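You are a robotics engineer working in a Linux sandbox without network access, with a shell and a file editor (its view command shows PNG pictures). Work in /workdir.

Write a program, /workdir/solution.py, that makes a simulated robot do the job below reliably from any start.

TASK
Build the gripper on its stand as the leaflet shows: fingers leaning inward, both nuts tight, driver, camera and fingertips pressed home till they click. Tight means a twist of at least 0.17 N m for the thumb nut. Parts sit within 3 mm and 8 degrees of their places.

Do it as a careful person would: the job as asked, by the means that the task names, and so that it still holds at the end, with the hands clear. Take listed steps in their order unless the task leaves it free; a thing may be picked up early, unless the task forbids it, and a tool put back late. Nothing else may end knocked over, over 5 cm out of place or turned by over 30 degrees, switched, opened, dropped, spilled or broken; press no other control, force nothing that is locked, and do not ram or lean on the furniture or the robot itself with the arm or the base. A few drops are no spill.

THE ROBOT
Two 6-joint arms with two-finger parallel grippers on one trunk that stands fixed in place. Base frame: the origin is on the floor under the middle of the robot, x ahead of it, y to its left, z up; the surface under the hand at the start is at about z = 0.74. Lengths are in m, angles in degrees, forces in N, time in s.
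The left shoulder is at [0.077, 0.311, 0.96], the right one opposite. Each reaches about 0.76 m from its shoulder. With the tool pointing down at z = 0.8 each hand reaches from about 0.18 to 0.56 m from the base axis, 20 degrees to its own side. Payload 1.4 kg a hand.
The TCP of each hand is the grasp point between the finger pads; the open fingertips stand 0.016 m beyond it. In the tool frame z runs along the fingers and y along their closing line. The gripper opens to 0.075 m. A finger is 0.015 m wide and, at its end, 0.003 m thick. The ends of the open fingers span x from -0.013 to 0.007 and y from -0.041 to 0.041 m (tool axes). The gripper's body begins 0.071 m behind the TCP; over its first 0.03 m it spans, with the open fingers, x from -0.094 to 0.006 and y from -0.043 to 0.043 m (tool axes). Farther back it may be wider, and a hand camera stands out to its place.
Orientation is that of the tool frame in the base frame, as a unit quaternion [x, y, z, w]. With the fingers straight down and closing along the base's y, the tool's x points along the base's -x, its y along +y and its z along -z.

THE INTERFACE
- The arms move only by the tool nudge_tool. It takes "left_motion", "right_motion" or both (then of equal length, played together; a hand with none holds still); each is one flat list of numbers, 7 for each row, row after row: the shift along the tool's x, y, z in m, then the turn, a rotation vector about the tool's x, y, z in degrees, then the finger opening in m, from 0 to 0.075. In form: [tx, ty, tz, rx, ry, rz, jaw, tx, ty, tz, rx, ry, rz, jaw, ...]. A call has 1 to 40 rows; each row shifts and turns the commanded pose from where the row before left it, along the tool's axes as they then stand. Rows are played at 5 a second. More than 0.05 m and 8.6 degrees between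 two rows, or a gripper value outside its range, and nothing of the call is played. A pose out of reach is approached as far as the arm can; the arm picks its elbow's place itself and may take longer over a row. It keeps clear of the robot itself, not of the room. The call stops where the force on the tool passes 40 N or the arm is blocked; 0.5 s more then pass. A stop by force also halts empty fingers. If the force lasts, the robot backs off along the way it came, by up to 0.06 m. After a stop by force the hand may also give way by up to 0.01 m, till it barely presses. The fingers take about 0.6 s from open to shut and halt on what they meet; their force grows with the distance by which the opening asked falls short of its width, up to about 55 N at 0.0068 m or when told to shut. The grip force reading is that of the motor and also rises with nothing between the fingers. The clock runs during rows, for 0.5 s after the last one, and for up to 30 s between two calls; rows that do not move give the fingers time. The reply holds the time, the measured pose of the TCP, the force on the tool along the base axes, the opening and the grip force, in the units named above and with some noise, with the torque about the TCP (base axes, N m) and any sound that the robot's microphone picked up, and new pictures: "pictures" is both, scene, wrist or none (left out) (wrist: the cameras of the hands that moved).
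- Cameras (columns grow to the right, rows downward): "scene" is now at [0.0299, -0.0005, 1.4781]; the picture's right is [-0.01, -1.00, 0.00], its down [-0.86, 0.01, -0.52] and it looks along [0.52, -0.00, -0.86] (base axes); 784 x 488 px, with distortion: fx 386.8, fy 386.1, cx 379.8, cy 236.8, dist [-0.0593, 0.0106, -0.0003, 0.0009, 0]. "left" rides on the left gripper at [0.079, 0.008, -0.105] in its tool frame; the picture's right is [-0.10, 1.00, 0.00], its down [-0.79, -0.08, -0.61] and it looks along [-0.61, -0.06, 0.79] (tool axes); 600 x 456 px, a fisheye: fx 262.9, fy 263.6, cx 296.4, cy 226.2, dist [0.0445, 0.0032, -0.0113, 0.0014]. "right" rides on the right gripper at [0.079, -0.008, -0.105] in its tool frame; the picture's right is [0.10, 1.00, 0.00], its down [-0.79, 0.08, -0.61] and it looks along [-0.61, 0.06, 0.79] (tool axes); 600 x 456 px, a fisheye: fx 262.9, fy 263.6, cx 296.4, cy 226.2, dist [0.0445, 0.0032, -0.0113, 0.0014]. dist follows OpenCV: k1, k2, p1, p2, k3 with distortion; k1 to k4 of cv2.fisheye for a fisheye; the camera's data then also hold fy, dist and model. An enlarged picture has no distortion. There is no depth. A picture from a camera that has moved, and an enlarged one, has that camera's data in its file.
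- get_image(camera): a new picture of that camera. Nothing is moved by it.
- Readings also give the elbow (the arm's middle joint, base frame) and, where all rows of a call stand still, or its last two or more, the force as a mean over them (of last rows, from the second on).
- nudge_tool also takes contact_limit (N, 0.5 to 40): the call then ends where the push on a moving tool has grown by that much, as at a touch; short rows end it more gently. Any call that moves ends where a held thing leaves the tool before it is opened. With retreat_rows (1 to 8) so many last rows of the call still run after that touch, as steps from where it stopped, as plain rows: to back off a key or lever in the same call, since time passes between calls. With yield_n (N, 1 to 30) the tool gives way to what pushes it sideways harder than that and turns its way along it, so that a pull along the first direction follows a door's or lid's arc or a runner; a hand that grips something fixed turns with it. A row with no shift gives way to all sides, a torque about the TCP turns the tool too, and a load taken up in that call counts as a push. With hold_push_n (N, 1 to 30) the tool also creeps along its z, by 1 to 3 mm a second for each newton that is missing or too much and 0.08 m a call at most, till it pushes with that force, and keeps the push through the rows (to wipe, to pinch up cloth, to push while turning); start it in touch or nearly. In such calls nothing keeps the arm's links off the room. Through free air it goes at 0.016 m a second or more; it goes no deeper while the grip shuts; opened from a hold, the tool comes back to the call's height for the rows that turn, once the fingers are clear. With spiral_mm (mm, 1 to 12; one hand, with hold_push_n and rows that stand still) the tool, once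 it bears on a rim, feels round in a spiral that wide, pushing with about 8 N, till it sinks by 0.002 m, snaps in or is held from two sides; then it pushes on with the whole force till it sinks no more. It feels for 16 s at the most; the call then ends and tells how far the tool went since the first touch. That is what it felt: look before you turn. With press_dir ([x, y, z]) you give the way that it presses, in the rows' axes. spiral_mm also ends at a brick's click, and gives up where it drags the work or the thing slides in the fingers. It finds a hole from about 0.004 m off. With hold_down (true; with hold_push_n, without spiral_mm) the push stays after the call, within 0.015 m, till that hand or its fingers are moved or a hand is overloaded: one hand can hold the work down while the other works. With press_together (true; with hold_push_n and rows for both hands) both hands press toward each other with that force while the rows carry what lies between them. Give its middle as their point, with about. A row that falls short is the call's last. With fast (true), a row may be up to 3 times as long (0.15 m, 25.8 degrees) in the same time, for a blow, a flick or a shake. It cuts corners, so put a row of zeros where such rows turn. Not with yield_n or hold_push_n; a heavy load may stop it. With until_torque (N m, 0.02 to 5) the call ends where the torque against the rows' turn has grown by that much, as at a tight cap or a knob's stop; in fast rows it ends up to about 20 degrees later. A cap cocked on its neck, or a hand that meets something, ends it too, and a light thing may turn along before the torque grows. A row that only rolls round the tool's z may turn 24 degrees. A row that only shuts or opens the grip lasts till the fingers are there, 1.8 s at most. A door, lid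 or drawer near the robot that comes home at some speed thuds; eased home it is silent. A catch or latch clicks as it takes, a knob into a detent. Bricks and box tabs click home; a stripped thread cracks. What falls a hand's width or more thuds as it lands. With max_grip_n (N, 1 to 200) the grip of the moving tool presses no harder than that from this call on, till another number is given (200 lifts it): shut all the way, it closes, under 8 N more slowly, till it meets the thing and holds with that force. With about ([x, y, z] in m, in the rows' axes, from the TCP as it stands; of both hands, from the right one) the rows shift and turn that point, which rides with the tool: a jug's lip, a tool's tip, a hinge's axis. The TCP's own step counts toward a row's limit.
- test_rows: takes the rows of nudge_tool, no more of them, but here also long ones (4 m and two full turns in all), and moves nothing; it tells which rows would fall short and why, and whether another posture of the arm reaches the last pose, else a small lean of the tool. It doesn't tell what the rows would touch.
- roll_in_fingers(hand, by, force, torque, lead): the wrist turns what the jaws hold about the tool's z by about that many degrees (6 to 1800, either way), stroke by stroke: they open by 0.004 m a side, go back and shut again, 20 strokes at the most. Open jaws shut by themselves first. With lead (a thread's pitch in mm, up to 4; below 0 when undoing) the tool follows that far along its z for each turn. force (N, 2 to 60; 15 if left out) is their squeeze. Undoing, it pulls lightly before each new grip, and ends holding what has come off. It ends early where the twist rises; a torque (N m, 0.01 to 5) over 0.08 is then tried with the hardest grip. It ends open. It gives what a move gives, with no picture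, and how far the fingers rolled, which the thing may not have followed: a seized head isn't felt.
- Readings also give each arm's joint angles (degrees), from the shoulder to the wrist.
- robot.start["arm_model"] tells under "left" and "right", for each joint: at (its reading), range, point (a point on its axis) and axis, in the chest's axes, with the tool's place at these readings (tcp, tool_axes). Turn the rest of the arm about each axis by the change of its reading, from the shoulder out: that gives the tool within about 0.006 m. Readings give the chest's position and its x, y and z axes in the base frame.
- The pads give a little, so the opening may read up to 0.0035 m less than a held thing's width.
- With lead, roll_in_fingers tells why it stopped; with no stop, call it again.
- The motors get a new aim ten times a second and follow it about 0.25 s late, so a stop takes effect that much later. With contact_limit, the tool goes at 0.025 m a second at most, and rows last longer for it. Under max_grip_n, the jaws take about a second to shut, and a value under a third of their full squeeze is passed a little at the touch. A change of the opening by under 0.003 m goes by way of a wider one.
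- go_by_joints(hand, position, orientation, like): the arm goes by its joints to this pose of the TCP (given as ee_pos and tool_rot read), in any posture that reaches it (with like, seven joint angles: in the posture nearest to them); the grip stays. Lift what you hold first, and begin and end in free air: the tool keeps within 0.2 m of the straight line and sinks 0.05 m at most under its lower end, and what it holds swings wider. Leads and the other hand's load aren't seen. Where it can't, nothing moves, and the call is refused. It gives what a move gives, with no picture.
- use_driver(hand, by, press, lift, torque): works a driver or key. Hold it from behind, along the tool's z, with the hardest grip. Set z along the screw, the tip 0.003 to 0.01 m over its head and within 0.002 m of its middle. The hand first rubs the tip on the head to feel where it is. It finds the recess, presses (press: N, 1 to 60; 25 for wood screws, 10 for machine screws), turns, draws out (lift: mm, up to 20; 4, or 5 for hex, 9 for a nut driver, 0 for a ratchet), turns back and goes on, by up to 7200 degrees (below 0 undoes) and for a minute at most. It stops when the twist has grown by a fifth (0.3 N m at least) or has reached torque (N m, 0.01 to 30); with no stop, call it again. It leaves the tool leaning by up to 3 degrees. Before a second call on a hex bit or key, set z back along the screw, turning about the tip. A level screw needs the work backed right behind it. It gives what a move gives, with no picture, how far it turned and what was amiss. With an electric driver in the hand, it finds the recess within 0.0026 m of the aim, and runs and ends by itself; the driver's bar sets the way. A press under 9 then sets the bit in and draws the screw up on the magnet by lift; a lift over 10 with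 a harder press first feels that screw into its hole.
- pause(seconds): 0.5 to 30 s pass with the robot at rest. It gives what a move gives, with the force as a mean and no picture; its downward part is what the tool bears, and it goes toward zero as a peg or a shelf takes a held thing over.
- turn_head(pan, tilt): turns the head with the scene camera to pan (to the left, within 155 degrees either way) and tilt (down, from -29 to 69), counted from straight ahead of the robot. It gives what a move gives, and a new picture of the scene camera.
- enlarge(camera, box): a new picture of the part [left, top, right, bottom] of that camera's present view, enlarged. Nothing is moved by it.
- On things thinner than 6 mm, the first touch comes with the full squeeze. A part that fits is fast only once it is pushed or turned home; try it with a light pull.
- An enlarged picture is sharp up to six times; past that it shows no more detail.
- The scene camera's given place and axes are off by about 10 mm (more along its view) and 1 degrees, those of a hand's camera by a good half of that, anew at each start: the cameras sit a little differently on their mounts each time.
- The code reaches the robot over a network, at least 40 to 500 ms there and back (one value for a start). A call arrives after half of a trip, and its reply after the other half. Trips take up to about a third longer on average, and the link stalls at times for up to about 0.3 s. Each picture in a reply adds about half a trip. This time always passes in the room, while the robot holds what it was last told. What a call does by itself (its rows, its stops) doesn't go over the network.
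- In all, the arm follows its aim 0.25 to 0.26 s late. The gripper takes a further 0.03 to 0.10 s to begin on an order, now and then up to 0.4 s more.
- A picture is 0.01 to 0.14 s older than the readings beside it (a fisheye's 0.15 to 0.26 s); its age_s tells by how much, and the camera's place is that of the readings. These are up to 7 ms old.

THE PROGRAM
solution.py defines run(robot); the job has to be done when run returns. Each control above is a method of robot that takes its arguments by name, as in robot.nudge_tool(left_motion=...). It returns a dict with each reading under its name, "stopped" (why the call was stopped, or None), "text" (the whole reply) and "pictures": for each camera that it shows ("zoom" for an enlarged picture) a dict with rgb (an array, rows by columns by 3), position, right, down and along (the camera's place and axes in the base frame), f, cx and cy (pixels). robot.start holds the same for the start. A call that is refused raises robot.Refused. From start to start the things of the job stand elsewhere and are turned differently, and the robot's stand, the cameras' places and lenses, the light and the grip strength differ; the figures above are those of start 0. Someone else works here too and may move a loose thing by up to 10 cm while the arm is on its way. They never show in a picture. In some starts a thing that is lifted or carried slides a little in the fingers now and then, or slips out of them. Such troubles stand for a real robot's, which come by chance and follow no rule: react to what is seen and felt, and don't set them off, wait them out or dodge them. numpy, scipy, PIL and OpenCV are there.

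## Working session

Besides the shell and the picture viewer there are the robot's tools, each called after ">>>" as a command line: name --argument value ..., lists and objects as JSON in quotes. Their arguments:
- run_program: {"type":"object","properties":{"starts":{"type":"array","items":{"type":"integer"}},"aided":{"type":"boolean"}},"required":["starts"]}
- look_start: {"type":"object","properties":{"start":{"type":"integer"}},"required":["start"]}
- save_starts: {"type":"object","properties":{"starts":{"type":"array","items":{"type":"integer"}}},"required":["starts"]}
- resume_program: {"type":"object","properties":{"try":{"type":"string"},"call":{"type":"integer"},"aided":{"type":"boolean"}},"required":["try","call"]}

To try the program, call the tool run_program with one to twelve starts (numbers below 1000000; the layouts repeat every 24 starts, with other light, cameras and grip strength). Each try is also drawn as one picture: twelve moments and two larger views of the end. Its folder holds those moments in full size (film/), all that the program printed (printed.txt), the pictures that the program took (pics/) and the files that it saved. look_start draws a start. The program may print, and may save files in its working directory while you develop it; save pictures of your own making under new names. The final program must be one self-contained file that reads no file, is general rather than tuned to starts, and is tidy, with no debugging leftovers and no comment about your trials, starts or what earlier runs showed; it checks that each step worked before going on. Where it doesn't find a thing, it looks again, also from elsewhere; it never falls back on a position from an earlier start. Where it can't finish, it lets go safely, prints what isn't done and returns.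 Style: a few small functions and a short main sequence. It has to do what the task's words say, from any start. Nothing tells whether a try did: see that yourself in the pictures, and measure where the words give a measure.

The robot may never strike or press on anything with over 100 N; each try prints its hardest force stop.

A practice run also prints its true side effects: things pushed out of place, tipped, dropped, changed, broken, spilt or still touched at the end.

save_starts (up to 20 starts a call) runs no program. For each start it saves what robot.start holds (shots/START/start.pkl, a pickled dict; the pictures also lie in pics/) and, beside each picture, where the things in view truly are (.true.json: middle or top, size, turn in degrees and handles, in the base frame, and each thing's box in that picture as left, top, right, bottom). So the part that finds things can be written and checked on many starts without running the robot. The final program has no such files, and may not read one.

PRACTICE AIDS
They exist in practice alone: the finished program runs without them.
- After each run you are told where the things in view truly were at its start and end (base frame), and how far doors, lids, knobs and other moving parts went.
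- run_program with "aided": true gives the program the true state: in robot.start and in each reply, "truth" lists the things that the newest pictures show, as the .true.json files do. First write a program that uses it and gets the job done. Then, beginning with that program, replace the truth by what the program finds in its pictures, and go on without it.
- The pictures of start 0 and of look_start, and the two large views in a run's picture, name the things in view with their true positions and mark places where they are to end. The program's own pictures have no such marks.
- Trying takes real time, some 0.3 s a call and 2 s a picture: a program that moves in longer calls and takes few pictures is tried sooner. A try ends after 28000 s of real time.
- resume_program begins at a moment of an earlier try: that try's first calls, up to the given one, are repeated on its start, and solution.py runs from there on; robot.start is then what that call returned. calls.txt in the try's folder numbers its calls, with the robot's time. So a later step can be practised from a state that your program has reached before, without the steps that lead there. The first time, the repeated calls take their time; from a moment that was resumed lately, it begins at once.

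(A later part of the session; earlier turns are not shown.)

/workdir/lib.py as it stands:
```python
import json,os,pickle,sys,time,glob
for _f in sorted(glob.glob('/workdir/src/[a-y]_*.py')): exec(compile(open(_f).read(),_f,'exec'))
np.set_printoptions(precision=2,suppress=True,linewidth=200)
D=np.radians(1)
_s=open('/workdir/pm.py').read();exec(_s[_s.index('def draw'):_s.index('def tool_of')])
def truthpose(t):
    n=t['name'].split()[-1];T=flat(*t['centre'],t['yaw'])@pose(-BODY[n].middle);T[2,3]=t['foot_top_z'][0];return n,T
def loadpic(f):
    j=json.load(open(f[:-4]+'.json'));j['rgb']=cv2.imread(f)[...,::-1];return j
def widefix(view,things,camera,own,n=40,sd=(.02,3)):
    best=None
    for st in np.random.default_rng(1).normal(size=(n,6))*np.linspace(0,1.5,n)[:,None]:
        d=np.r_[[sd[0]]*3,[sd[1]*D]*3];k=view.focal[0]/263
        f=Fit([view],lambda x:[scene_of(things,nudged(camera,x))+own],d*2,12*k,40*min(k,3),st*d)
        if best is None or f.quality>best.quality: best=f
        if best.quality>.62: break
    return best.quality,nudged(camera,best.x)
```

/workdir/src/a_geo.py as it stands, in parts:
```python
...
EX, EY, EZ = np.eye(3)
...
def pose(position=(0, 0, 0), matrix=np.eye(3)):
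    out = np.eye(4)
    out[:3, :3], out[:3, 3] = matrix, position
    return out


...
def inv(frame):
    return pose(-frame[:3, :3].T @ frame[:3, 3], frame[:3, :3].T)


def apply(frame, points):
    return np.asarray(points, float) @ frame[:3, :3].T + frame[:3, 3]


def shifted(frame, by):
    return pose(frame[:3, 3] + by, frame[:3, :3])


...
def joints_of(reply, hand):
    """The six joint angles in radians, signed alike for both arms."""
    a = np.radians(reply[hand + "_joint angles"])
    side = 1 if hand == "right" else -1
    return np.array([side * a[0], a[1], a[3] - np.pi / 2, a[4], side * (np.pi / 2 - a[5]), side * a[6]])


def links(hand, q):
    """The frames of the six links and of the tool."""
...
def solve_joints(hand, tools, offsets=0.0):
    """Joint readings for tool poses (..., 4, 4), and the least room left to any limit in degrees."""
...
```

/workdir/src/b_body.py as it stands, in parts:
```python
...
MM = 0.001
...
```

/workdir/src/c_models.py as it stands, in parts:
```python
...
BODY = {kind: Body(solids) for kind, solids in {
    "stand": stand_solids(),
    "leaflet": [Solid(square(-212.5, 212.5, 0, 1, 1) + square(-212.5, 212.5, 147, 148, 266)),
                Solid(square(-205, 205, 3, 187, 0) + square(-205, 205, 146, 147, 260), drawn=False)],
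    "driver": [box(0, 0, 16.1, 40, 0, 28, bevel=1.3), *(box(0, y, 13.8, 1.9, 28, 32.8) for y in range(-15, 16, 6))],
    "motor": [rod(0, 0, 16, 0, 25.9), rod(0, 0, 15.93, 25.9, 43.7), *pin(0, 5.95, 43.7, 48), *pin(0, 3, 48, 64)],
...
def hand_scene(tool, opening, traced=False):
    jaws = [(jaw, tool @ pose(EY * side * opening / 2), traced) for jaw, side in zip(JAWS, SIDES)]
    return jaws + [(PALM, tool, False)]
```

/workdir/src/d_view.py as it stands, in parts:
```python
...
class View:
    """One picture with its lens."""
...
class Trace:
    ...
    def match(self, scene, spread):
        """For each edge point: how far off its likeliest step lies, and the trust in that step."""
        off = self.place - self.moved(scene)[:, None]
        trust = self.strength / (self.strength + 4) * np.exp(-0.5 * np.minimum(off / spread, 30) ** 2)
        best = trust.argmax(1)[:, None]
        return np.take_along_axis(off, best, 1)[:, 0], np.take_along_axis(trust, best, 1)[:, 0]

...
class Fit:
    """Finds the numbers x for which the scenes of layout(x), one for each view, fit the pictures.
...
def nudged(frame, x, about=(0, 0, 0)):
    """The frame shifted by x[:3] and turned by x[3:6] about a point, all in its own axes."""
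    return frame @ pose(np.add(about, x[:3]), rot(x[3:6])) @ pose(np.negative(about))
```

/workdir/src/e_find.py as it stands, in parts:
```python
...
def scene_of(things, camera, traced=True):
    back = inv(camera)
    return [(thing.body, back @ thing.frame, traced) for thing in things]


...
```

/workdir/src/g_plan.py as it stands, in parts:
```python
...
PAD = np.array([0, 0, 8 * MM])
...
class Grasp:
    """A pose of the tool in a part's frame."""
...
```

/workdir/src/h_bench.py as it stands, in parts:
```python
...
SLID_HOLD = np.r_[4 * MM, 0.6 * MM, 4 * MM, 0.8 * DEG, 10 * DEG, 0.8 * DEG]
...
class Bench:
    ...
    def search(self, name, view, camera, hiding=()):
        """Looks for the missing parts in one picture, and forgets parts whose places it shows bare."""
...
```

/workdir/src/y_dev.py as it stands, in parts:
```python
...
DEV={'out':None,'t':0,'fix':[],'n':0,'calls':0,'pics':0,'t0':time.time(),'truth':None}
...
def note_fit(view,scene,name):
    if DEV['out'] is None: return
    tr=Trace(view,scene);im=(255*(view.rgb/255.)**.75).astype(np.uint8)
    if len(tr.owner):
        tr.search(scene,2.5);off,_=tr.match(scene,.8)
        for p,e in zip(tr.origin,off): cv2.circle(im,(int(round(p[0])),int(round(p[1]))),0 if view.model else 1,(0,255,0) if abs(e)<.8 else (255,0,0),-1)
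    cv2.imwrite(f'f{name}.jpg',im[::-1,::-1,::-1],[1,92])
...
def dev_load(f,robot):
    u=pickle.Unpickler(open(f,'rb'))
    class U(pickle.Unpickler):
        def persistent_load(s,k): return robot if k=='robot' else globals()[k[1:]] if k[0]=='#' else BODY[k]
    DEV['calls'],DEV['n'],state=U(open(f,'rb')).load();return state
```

>>> run_program --starts '[9,3]' --aided true

```text
start 9: the program ran to its end; ended at 155 s after 115 calls; force stops 0; side effects: none; picture: runs/020_start9/film.png
truly, at the start (base frame, m): gear motor middle [0.564, 0.199, 0.772], turned -116.0 degrees; guide channel middle [0.32, 0.366, 0.748], turned -8.0 degrees; pinion middle [0.599, -0.051, 0.751], turned 91.0 degrees; slotted cover middle [0.416, -0.454, 0.744], turned -73.0 degrees; toothed slider middle [0.323, 0.177, 0.757], turned 158.0 degrees; gripper finger middle [0.525, -0.114, 0.774], turned -61.0 degrees; toothed slider middle [0.323, 0.079, 0.757], turned -88.0 degrees; gripper finger middle [0.285, -0.361, 0.774], turned -146.0 degrees; motor driver middle [0.331, 0.265, 0.756], turned -94.0 degrees; thumb nut middle [0.256, -0.204, 0.747], turned -7.0 degrees; rubber fingertip middle [0.372, -0.257, 0.753], turned 99.0 degrees; thumb nut middle [0.394, 0.058, 0.747], turned -1.0 degrees; rubber fingertip middle [0.504, -0.247, 0.753], turned 61.0 degrees; palm camera middle [0.313, -0.116, 0.754], turned -130.0 degrees
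truly, at the end (base frame, m): gear motor middle [0.564, 0.199, 0.772], turned -116.0 degrees; guide channel middle [0.32, 0.366, 0.748], turned -8.0 degrees; pinion middle [0.599, -0.051, 0.751], turned 91.0 degrees; slotted cover middle [0.416, -0.454, 0.744], turned -73.0 degrees; toothed slider middle [0.323, 0.177, 0.757], turned 158.0 degrees; gripper finger middle [0.525, -0.114, 0.774], turned -61.0 degrees; toothed slider middle [0.323, 0.079, 0.757], turned -88.0 degrees; gripper finger middle [0.285, -0.361, 0.774], turned -146.0 degrees; motor driver middle [0.331, 0.265, 0.756], turned -94.0 degrees; thumb nut middle [0.256, -0.204, 0.747], turned -7.0 degrees; rubber fingertip middle [0.372, -0.257, 0.753], turned 99.0 degrees; thumb nut middle [0.394, 0.058, 0.747], turned -1.0 degrees; rubber fingertip middle [0.504, -0.247, 0.753], turned 61.0 degrees; palm camera middle [0.313, -0.116, 0.754], turned -130.0 degrees; leaflet middle [0.74, -0.171, 0.873], turned -93.0 degrees

start 3: the program ran to its end; ended at 214 s after 117 calls; force stops 0; side effects: none; picture: runs/020_start3/film.png
truly, at the start (base frame, m): gear motor middle [0.606, 0.063, 0.772], turned -32.0 degrees; guide channel middle [0.358, 0.288, 0.748], turned 128.0 degrees; pinion middle [0.588, -0.254, 0.751], turned 10.0 degrees; slotted cover middle [0.314, -0.319, 0.744], turned 70.0 degrees; toothed slider middle [0.483, 0.087, 0.757], turned -76.0 degrees; gripper finger middle [0.412, -0.392, 0.774], turned -149.0 degrees; toothed slider middle [0.49, 0.368, 0.757], turned -171.0 degrees; gripper finger middle [0.404, -0.247, 0.774], turned -37.0 degrees; motor driver middle [0.343, 0.151, 0.756], turned -64.0 degrees; thumb nut middle [0.369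, 0.063, 0.747], turned -174.0 degrees; rubber fingertip middle [0.382, -0.063, 0.753], turned 163.0 degrees; thumb nut middle [0.504, -0.343, 0.747], turned 64.0 degrees; rubber fingertip middle [0.347, -0.468, 0.753], turned 94.0 degrees; palm camera middle [0.501, 0.207, 0.754], turned 147.0 degrees
truly, at the end (base frame, m): gear motor middle [0.606, 0.063, 0.772], turned -32.0 degrees; guide channel middle [0.358, 0.288, 0.748], turned 128.0 degrees; pinion middle [0.588, -0.254, 0.751], turned 10.0 degrees; slotted cover middle [0.314, -0.319, 0.744], turned 70.0 degrees; toothed slider middle [0.483, 0.087, 0.757], turned -76.0 degrees; gripper finger middle [0.412, -0.392, 0.774], turned -149.0 degrees; toothed slider middle [0.49, 0.368, 0.757], turned -171.0 degrees; gripper finger middle [0.404, -0.247, 0.774], turned -37.0 degrees; motor driver middle [0.343, 0.151, 0.756], turned -64.0 degrees; thumb nut middle [0.369, 0.063, 0.747], turned -174.0 degrees; rubber fingertip middle [0.382, -0.063, 0.753], turned 163.0 degrees; thumb nut middle [0.504, -0.343, 0.747], turned 64.0 degrees; palm camera middle [0.501, 0.207, 0.754], turned 147.0 degrees; leaflet middle [0.75, -0.072, 0.873], turned -92.0 degrees
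```

```bash
cd /workdir && grep -h RES runs/020_start*/out.txt
```

```text
[45 74s] RES none read [0.35 0.5 0.49 0.03 0.07 0.05] true [0.26 0.63 0.48 0.02 0.06 0.07] [-0.57 0.38 1.71 0.51 0.18 -0.17]
[63 109s] RES early read [0.49 0.42 0.42 0.04 0.06 0.14] true [0.53 0.46 0.47 0.02 0.09 0.14] [-0.71 -2.47 1.71 0.24 0.11 -0.43]
[81 144s] RES lin read [0.43 0.32 0.45 0.05 0.09 0.14] true [0.47 0.3 0.48 0.01 0.11 0.13] [-0.79 -2.37 1.86 0.18 0.09 -0.37]
[99 179s] RES early- read [0.69 0.27 0.79 0.03 0.17 0.09] true [0.6 0.25 0.84 0.01 0.16 0.09] [-0.71 0.96 1.51 0.15 0.19 0.06]
[117 214s] RES all read [0.35 0.36 0.59 0.08 0.15 0.08] true [0.44 0.3 0.69 0.07 0.17 0.08] [-0.64 -1.76 1.28 0.42 0.18 0.48]
[43 50s] RES none read [0.37 0.28 0.33 0.02 0.04 0.12] true [0.31 0.6 0.35 0.01 0.04 0.05] [-0.22 0.62 1.42 -0.34 0.11 0.2 ]
[61 77s] RES early read [0.51 0.32 0.76 0.06 0.17 0.11] true [0.54 0.32 0.51 0.02 0.13 0.13] [-0.39 -0.71 1.58 -0.31 0.14 -0.05]
[79 103s] RES lin read [0.23 0.19 0.71 0.04 0.08 0.11] true [0.37 0.31 0.72 0.01 0.14 0.12] [-0.4 -0.95 1.25 -0.26 0.09 -0.2 ]
[97 130s] RES early- read [0.41 0.5 0.5 0.05 0.05 0.13] true [0.42 0.43 0.44 0.01 0.07 0.12] [-0.4 1.75 1.45 -0.22 0.07 0.11]
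[115 155s] RES all read [0.5 0.33 0.5 0.08 0.1 0.12] true [0.55 0.29 0.4 0.07 0.08 0.09] [-0.57 0.6 1.23 0.31 0.23 0.63]
```

```bash
cd /workdir && cat > t27.py <<'E'
from lib import *
import re
def arr(s): return np.array([float(v) for v in re.findall(r'-?\d+\.?\d*',s)])
np.set_printoptions(formatter={'float':lambda v:f'{v:5.1f}'})
def jac(h,q):
    fr=links(h,q);p=apply(fr[-1],PAD);return np.array([np.cross(fr[i][:3,a],p-fr[i][:3,3]) for i,a in enumerate([2,1,1,1,2,0])])
for run in sys.argv[1:]:
    raw={int(l.split()[0]):l for l in open(f'runs/{run}/raw.txt')}
    for l in open(f'runs/{run}/out.txt'):
        m=re.match(r'\[(\d+) .* put [34] .*lag (\[.*\]) b .* F (\[.*\])',l)
        if m and arr(m[3])[2]>11:
            r=raw[int(m[1])];h='left' if 'left_motion' in r else 'right';q=joints_of({h+'_joint angles':arr(re.search(h+r'_joint angles: (\[.*?\])',r)[1])},h)
            print(m[1],arr(m[3]),'tau',-jac(h,q)@arr(m[3]),'lag',arr(m[2]))
L=pickle.load(open('runs/010_start7/log.pkl','rb'))
for n,r in L:
    if 'cmd' in r and r['right_ft_force'][2]>8:
        T=pose(r['right_ee_pos'],Rotation.from_quat(r['right_tool_rot']).as_matrix());q=solve_joints('right',T)[0];F=np.array(r['right_mean force'])
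        print('   ',F,'tau',-jac('right',q)@F,'lag',(solve_joints('right',r['cmd'])[0]-q)/D)
E
python t27.py 019_start7 019_start9 019_start2
```

```text
214 [  4.7   2.5  11.6] tau [  0.1   5.3   4.5   1.4   0.2   0.2] lag [ -0.0   0.5   0.6  -1.3   0.4  -0.1]
255 [  1.9   3.1  11.5] tau [ -0.7   5.1   4.3   1.4  -0.2  -0.2] lag [  0.0   0.7   0.3  -0.2  -0.5  -0.1]
256 [  1.2   2.2  14.9] tau [ -0.5   6.5   5.1   1.3  -0.1  -0.1] lag [  0.0   1.0   0.3  -0.1  -0.6  -0.1]
257 [  0.0   2.5  17.2] tau [ -0.9   7.4   5.6   1.2  -0.2  -0.1] lag [  0.1   1.2   0.4  -0.1  -0.7  -0.0]
258 [ -3.2   1.0  19.0] tau [ -1.1   8.0   5.1   0.5  -0.3  -0.1] lag [  0.0   1.2   0.8  -0.5  -0.6  -0.2]
259 [ -2.6  -0.1  24.4] tau [ -0.6  10.4   6.8   0.7  -0.1  -0.0] lag [  0.0   1.4   1.0  -0.5  -0.7  -0.1]
260 [ -4.0   0.1  25.7] tau [ -1.0  10.8   6.8   0.5  -0.2  -0.1] lag [  0.0   1.6   0.8  -0.6  -0.6  -0.1]
95 [ -5.1  13.7  25.7] tau [ -2.9  12.6   5.3  -0.1   0.7   0.2] lag [ -0.5   1.8   0.9  -3.4   1.3   0.9]
183 [ -1.0   0.1  15.4] tau [ -0.2   6.2   3.5  -0.2   0.4  -0.0] lag [ -0.0   0.7   0.7  -1.5  -0.1  -0.0]
260 [  3.0   3.6  12.3] tau [ -0.8   5.2   4.4   1.1   0.1   0.2] lag [ -0.0   0.5   0.5  -1.2   0.6  -0.1]
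280 [  3.1   3.0  12.6] tau [ -0.4   5.7   4.6   1.3  -0.1   0.2] lag [ -0.1   0.4   0.6  -1.3   0.6   0.1]
303 [  1.7   2.2  14.5] tau [ -0.5   5.9   4.7   1.0  -0.1   0.1] lag [ -0.1   0.7   0.4  -0.7  -0.4   0.3]
304 [  0.8   1.9  13.9] tau [ -0.6   5.6   4.3   0.8  -0.2   0.1] lag [ -0.1   0.9   0.3  -0.6  -0.4   0.3]
305 [  1.5   2.5  17.7] tau [ -0.6   7.2   5.6   1.1  -0.2   0.1] lag [ -0.1   0.9   0.7  -1.2  -0.4   0.1]
335 [  2.8   1.1  12.8] tau [  0.2   5.5   4.3   1.1   0.2   0.2] lag [ -0.0   0.6   0.3  -1.3   0.6  -0.2]
336 [  2.0   1.3  15.9] tau [ -0.0   6.7   5.0   1.0   0.1   0.1] lag [  0.0   0.8   0.3  -1.4   0.7  -0.2]
337 [  1.3   0.6  16.0] tau [  0.1   6.7   4.8   0.8   0.1   0.1] lag [  0.1   1.0   0.3  -1.4   0.6  -0.3]
338 [  0.1  -0.1  20.0] tau [  0.1   8.3   5.5   0.5   0.2   0.1] lag [  0.0   1.1   0.5  -1.7   0.6  -0.1]
85 [ -1.9   6.3  25.7] tau [ -2.1  12.3   6.5   0.5   0.8   0.1] lag [ -0.3   1.5   0.9  -3.0   1.3   0.0]
    [  1.4   0.3   7.3] tau [ -0.1   2.9   1.7   0.0  -0.0  -0.0] lag [ -0.0   0.5   0.1  -0.6  -0.1  -0.5]
    [ -3.8  -0.2  12.6] tau [ -0.1   3.8   0.6  -1.5  -0.0  -0.0] lag [ -0.0   0.8   0.5  -1.5  -0.1  -0.5]
    [ -0.4   0.1  19.9] tau [ -0.1   7.1   3.1  -1.0  -0.0  -0.0] lag [  0.0   1.1   0.7  -2.2  -0.1  -0.5]
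    [ -0.1   0.1  25.6] tau [ -0.1   9.2   4.1  -1.2  -0.0  -0.0] lag [ -0.0   1.6   0.6  -2.6  -0.1  -0.5]
    [  1.3   0.5  29.7] tau [ -0.1  11.0   5.3  -1.1  -0.0  -0.0] lag [ -0.0   1.7   0.8  -3.7  -0.1  -0.5]
    [-10.9  -2.2  14.5] tau [  0.1   4.2  -0.5  -1.1  -0.1  -0.1] lag [  0.0   0.8   0.1  -1.4   0.6  -0.6]
    [-13.4  -3.4  24.5] tau [  0.5   8.2   1.2  -0.6  -0.1  -0.1] lag [  0.0   1.3  -0.0  -1.7   0.6  -0.7]
    [-15.6  -3.2  31.4] tau [  0.2  10.7   2.1  -0.5  -0.2  -0.1] lag [ -0.0   1.5   0.2  -2.5   0.6  -0.6]
    [ -4.7  -0.9  12.4] tau [  0.1   3.9   0.7  -1.0  -0.3  -0.2] lag [  0.1   0.7   0.2  -1.2   0.0  -0.4]
    [ -4.6  -2.0  20.1] tau [  0.6   6.9   2.4  -0.9  -0.4  -0.2] lag [  0.1   1.2   0.2  -1.7  -0.2  -0.5]
    [ -4.1  -2.8  25.7] tau [  0.9   9.1   3.7  -0.7  -0.4  -0.2] lag [  0.1   1.7   0.3  -2.4  -0.3  -0.5]
    [ -4.7  -4.6  29.9] tau [  1.6  10.6   4.2  -0.9  -0.3  -0.2] lag [  0.2   1.6   0.5  -3.1  -0.6  -0.6]
```

```bash
cd /workdir && awk -F'[][ ]+' '$2>=72 && $2<=84' runs/019_start2/out.txt | grep "held\|fix" | cut -c1-100; cat > t28.py <<'E'
from lib import *
F=pickle.load(open('runs/019_start2/fix.pkl','rb'));B=BODY['channel']
G=Grasp((0,0,11),0,32,55.7,0)
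for n,k in (('091',30),('098',33),('100',34),('103',35),('105',36)):
    f=F[k-1];v=View(loadpic(f'runs/019_start2/pics/{n}_zoom.png'));back=inv(f['mount']);own=hand_scene(back,.0559);sc=v.focal[0]*MM/.14
    R=[Fit([v],lambda x:[[(B,nudged(back,x,PAD)@inv(G.tool),True)]+own],SLID_HOLD,1.5*sc,sw*sc,(0,0,0,0,t*D,0)) for t in (0,-2,2) for sw in (0,4)]
    b=max(R,key=lambda r:r.quality);print(n,np.array([r.quality for r in R]),b.x[:3]*1000,b.x[3:]/D)
E
python t28.py
```

```text
[72 159s] fix 30 left zoom 0.68 [0.21 0.48 0.66] [0.11 0.08 0.13]
[72 159s] held firm 0.79 [-0.33 0.05 -0.13] [-0.08 0.1 0.14]
[72 159s] held wide 0.80 [-0.34 0.04 -0.14] [-0.13 0.1 0.18]
[74 163s] fix 31 left zoom 0.64 [0.08 1.09 0.16] [-0.11 -0.05 0.07]
[74 163s] held firm 0.83 [ 0. 0.03 -0.01] [0. 0.01 0.02]
[76 166s] fix 32 left zoom 0.66 [-0.68 0.44 0.96] [ 0.03 -0.1 0.12]
[76 166s] held firm 0.80 [ 0.09 -0.04 0.02] [-0. 0.1 0.06]
[78 170s] fix 33 left zoom 0.66 [0.19 0.08 0.87] [ 0.12 -0.17 -0.03]
[78 170s] held firm 0.80 [ 0.03 0.01 -0. ] [-0. 0.01 -0.01]
[80 172s] fix 34 left zoom 0.67 [-0.05 0.41 0.1 ] [ 0.02 0.08 -0.03]
[80 172s] held firm 0.84 [-0.1 -0.01 0.01] [ 0.02 -0.07 -0.04]
[82 175s] fix 35 left zoom 0.67 [ 0.21 -0.66 -0.49] [ 0. -0.04 0.06]
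[82 175s] held firm 0.81 [0.07 0.01 0.01] [0.01 0.06 0. ]
[84 178s] fix 36 left zoom 0.67 [-0.19 0.17 0.68] [ 0.04 0.01 -0. ]
[84 178s] held firm 0.83 [-0.05 -0.01 -0.05] [-0.02 -0.07 0. ]
091 [0.8  0.8  0.35 0.47 0.64 0.56] [ 0.21  0.04 -0.98] [-0.13  0.42  0.18]
098 [0.81 0.8  0.42 0.45 0.66 0.59] [ 0.33  0.04 -0.98] [-0.13  0.52  0.24]
100 [0.83 0.83 0.41 0.49 0.65 0.63] [ 0.23  0.03 -0.97] [-0.08  0.45  0.18]
103 [0.8  0.81 0.42 0.44 0.64 0.6 ] [ 0.31  0.04 -0.96] [-0.08  0.52  0.2 ]
105 [0.82 0.83 0.45 0.51 0.66 0.6 ] [ 0.25  0.02 -1.02] [-0.12  0.44  0.22]
```

```bash
cd /workdir && ls runs/019_start2/*.pkl; cat > t28.py <<'E'
from lib import *
F=pickle.load(open('runs/019_start2/fix.pkl','rb'));B=BODY['channel']
bench,built=dev_load(glob.glob('runs/019_start2/ck_3_*')[0],None)
f=F[36];v=View(loadpic(f'runs/019_start2/pics/108_zoom.png'));own=hand_scene(inv(f['mount']),.0696);sc=v.focal[0]*MM/.14
ch=built[2];T=[t for t in bench.things if t is not ch and t.kind!='leaflet'];c=f['cam'];P=shifted(ch.frame,EZ*.021)
g=Fit([v],lambda x:[scene_of(T,nudged(c,x))+own+[(B,inv(c)@P,False)]],[.003]*3+[.01]*3,2*sc,3*sc);c=nudged(c,g.x);print(g.quality,g.x*1000)
R=[Fit([v],lambda x:[[(B,inv(c)@nudged(P,x),True)]+own],[.005]*3+[.05]*3,2*sc,sw*sc,(0,0,0,r*D,t*D,0)) for t in (0,-2,2,-4,4) for sw in (0,4) for r in (0,-2,2)]
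b=max(R,key=lambda r:r.quality);print(b.quality,b.x[:3]*1000,b.x[3:]/D, 'cam',(inv(P)@c)[:3,3])
DEV['out']=1;os.chdir('tmp');note_fit(v,scene_of(T,c)+own+[(B,inv(c)@nudged(P,b.x),True)],'x')
E
python t28.py
```

```text
runs/019_start2/ck_0_22.pkl
runs/019_start2/ck_1_42.pkl
runs/019_start2/ck_2_62.pkl
runs/019_start2/ck_3_87.pkl
runs/019_start2/fix.pkl
0.6288 [-0.08 -1.16 -0.42 -5.36  0.94 -0.1 ]
0.7207357859531772 [-0.84  0.7   0.88] [-0.25 -0.18 -0.01] cam [-0.12  0.01  0.04]
```

View /workdir/tmp/fx.jpg

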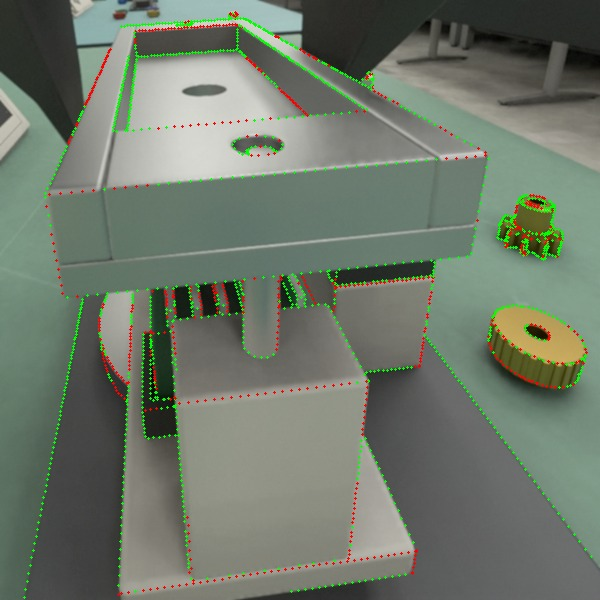

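```bash
cd /workdir && python -c "
import json,glob
j=json.load(open(glob.glob('shots/7/**/*scene*.true.json',recursive=True)[0]))
print(type(j), list(j)[:3] if isinstance(j,dict) else '')
L=j if isinstance(j,list) else j.get('things')
print([t for t in L if 'slider' in t['name']][0]); print({k for t in L for k in t})"; sed -n '/^def pick/,/^def release/p' src/i_work.py | wc -l
```

```text
<class 'dict'> ['time_s', 'things']
{'name': 'toothed slider', 'centre': [0.253, 0.031, 0.757], 'size': [0.056, 0.041, 0.035], 'yaw': 73.0, 'tilt': 0, 'foot_top_z': [0.74, 0.775], 'box': [338, 337, 371, 368]}
{'yaw', 'name', 'foot_top_z', 'tilt', 'centre', 'box', 'size'}
27
```

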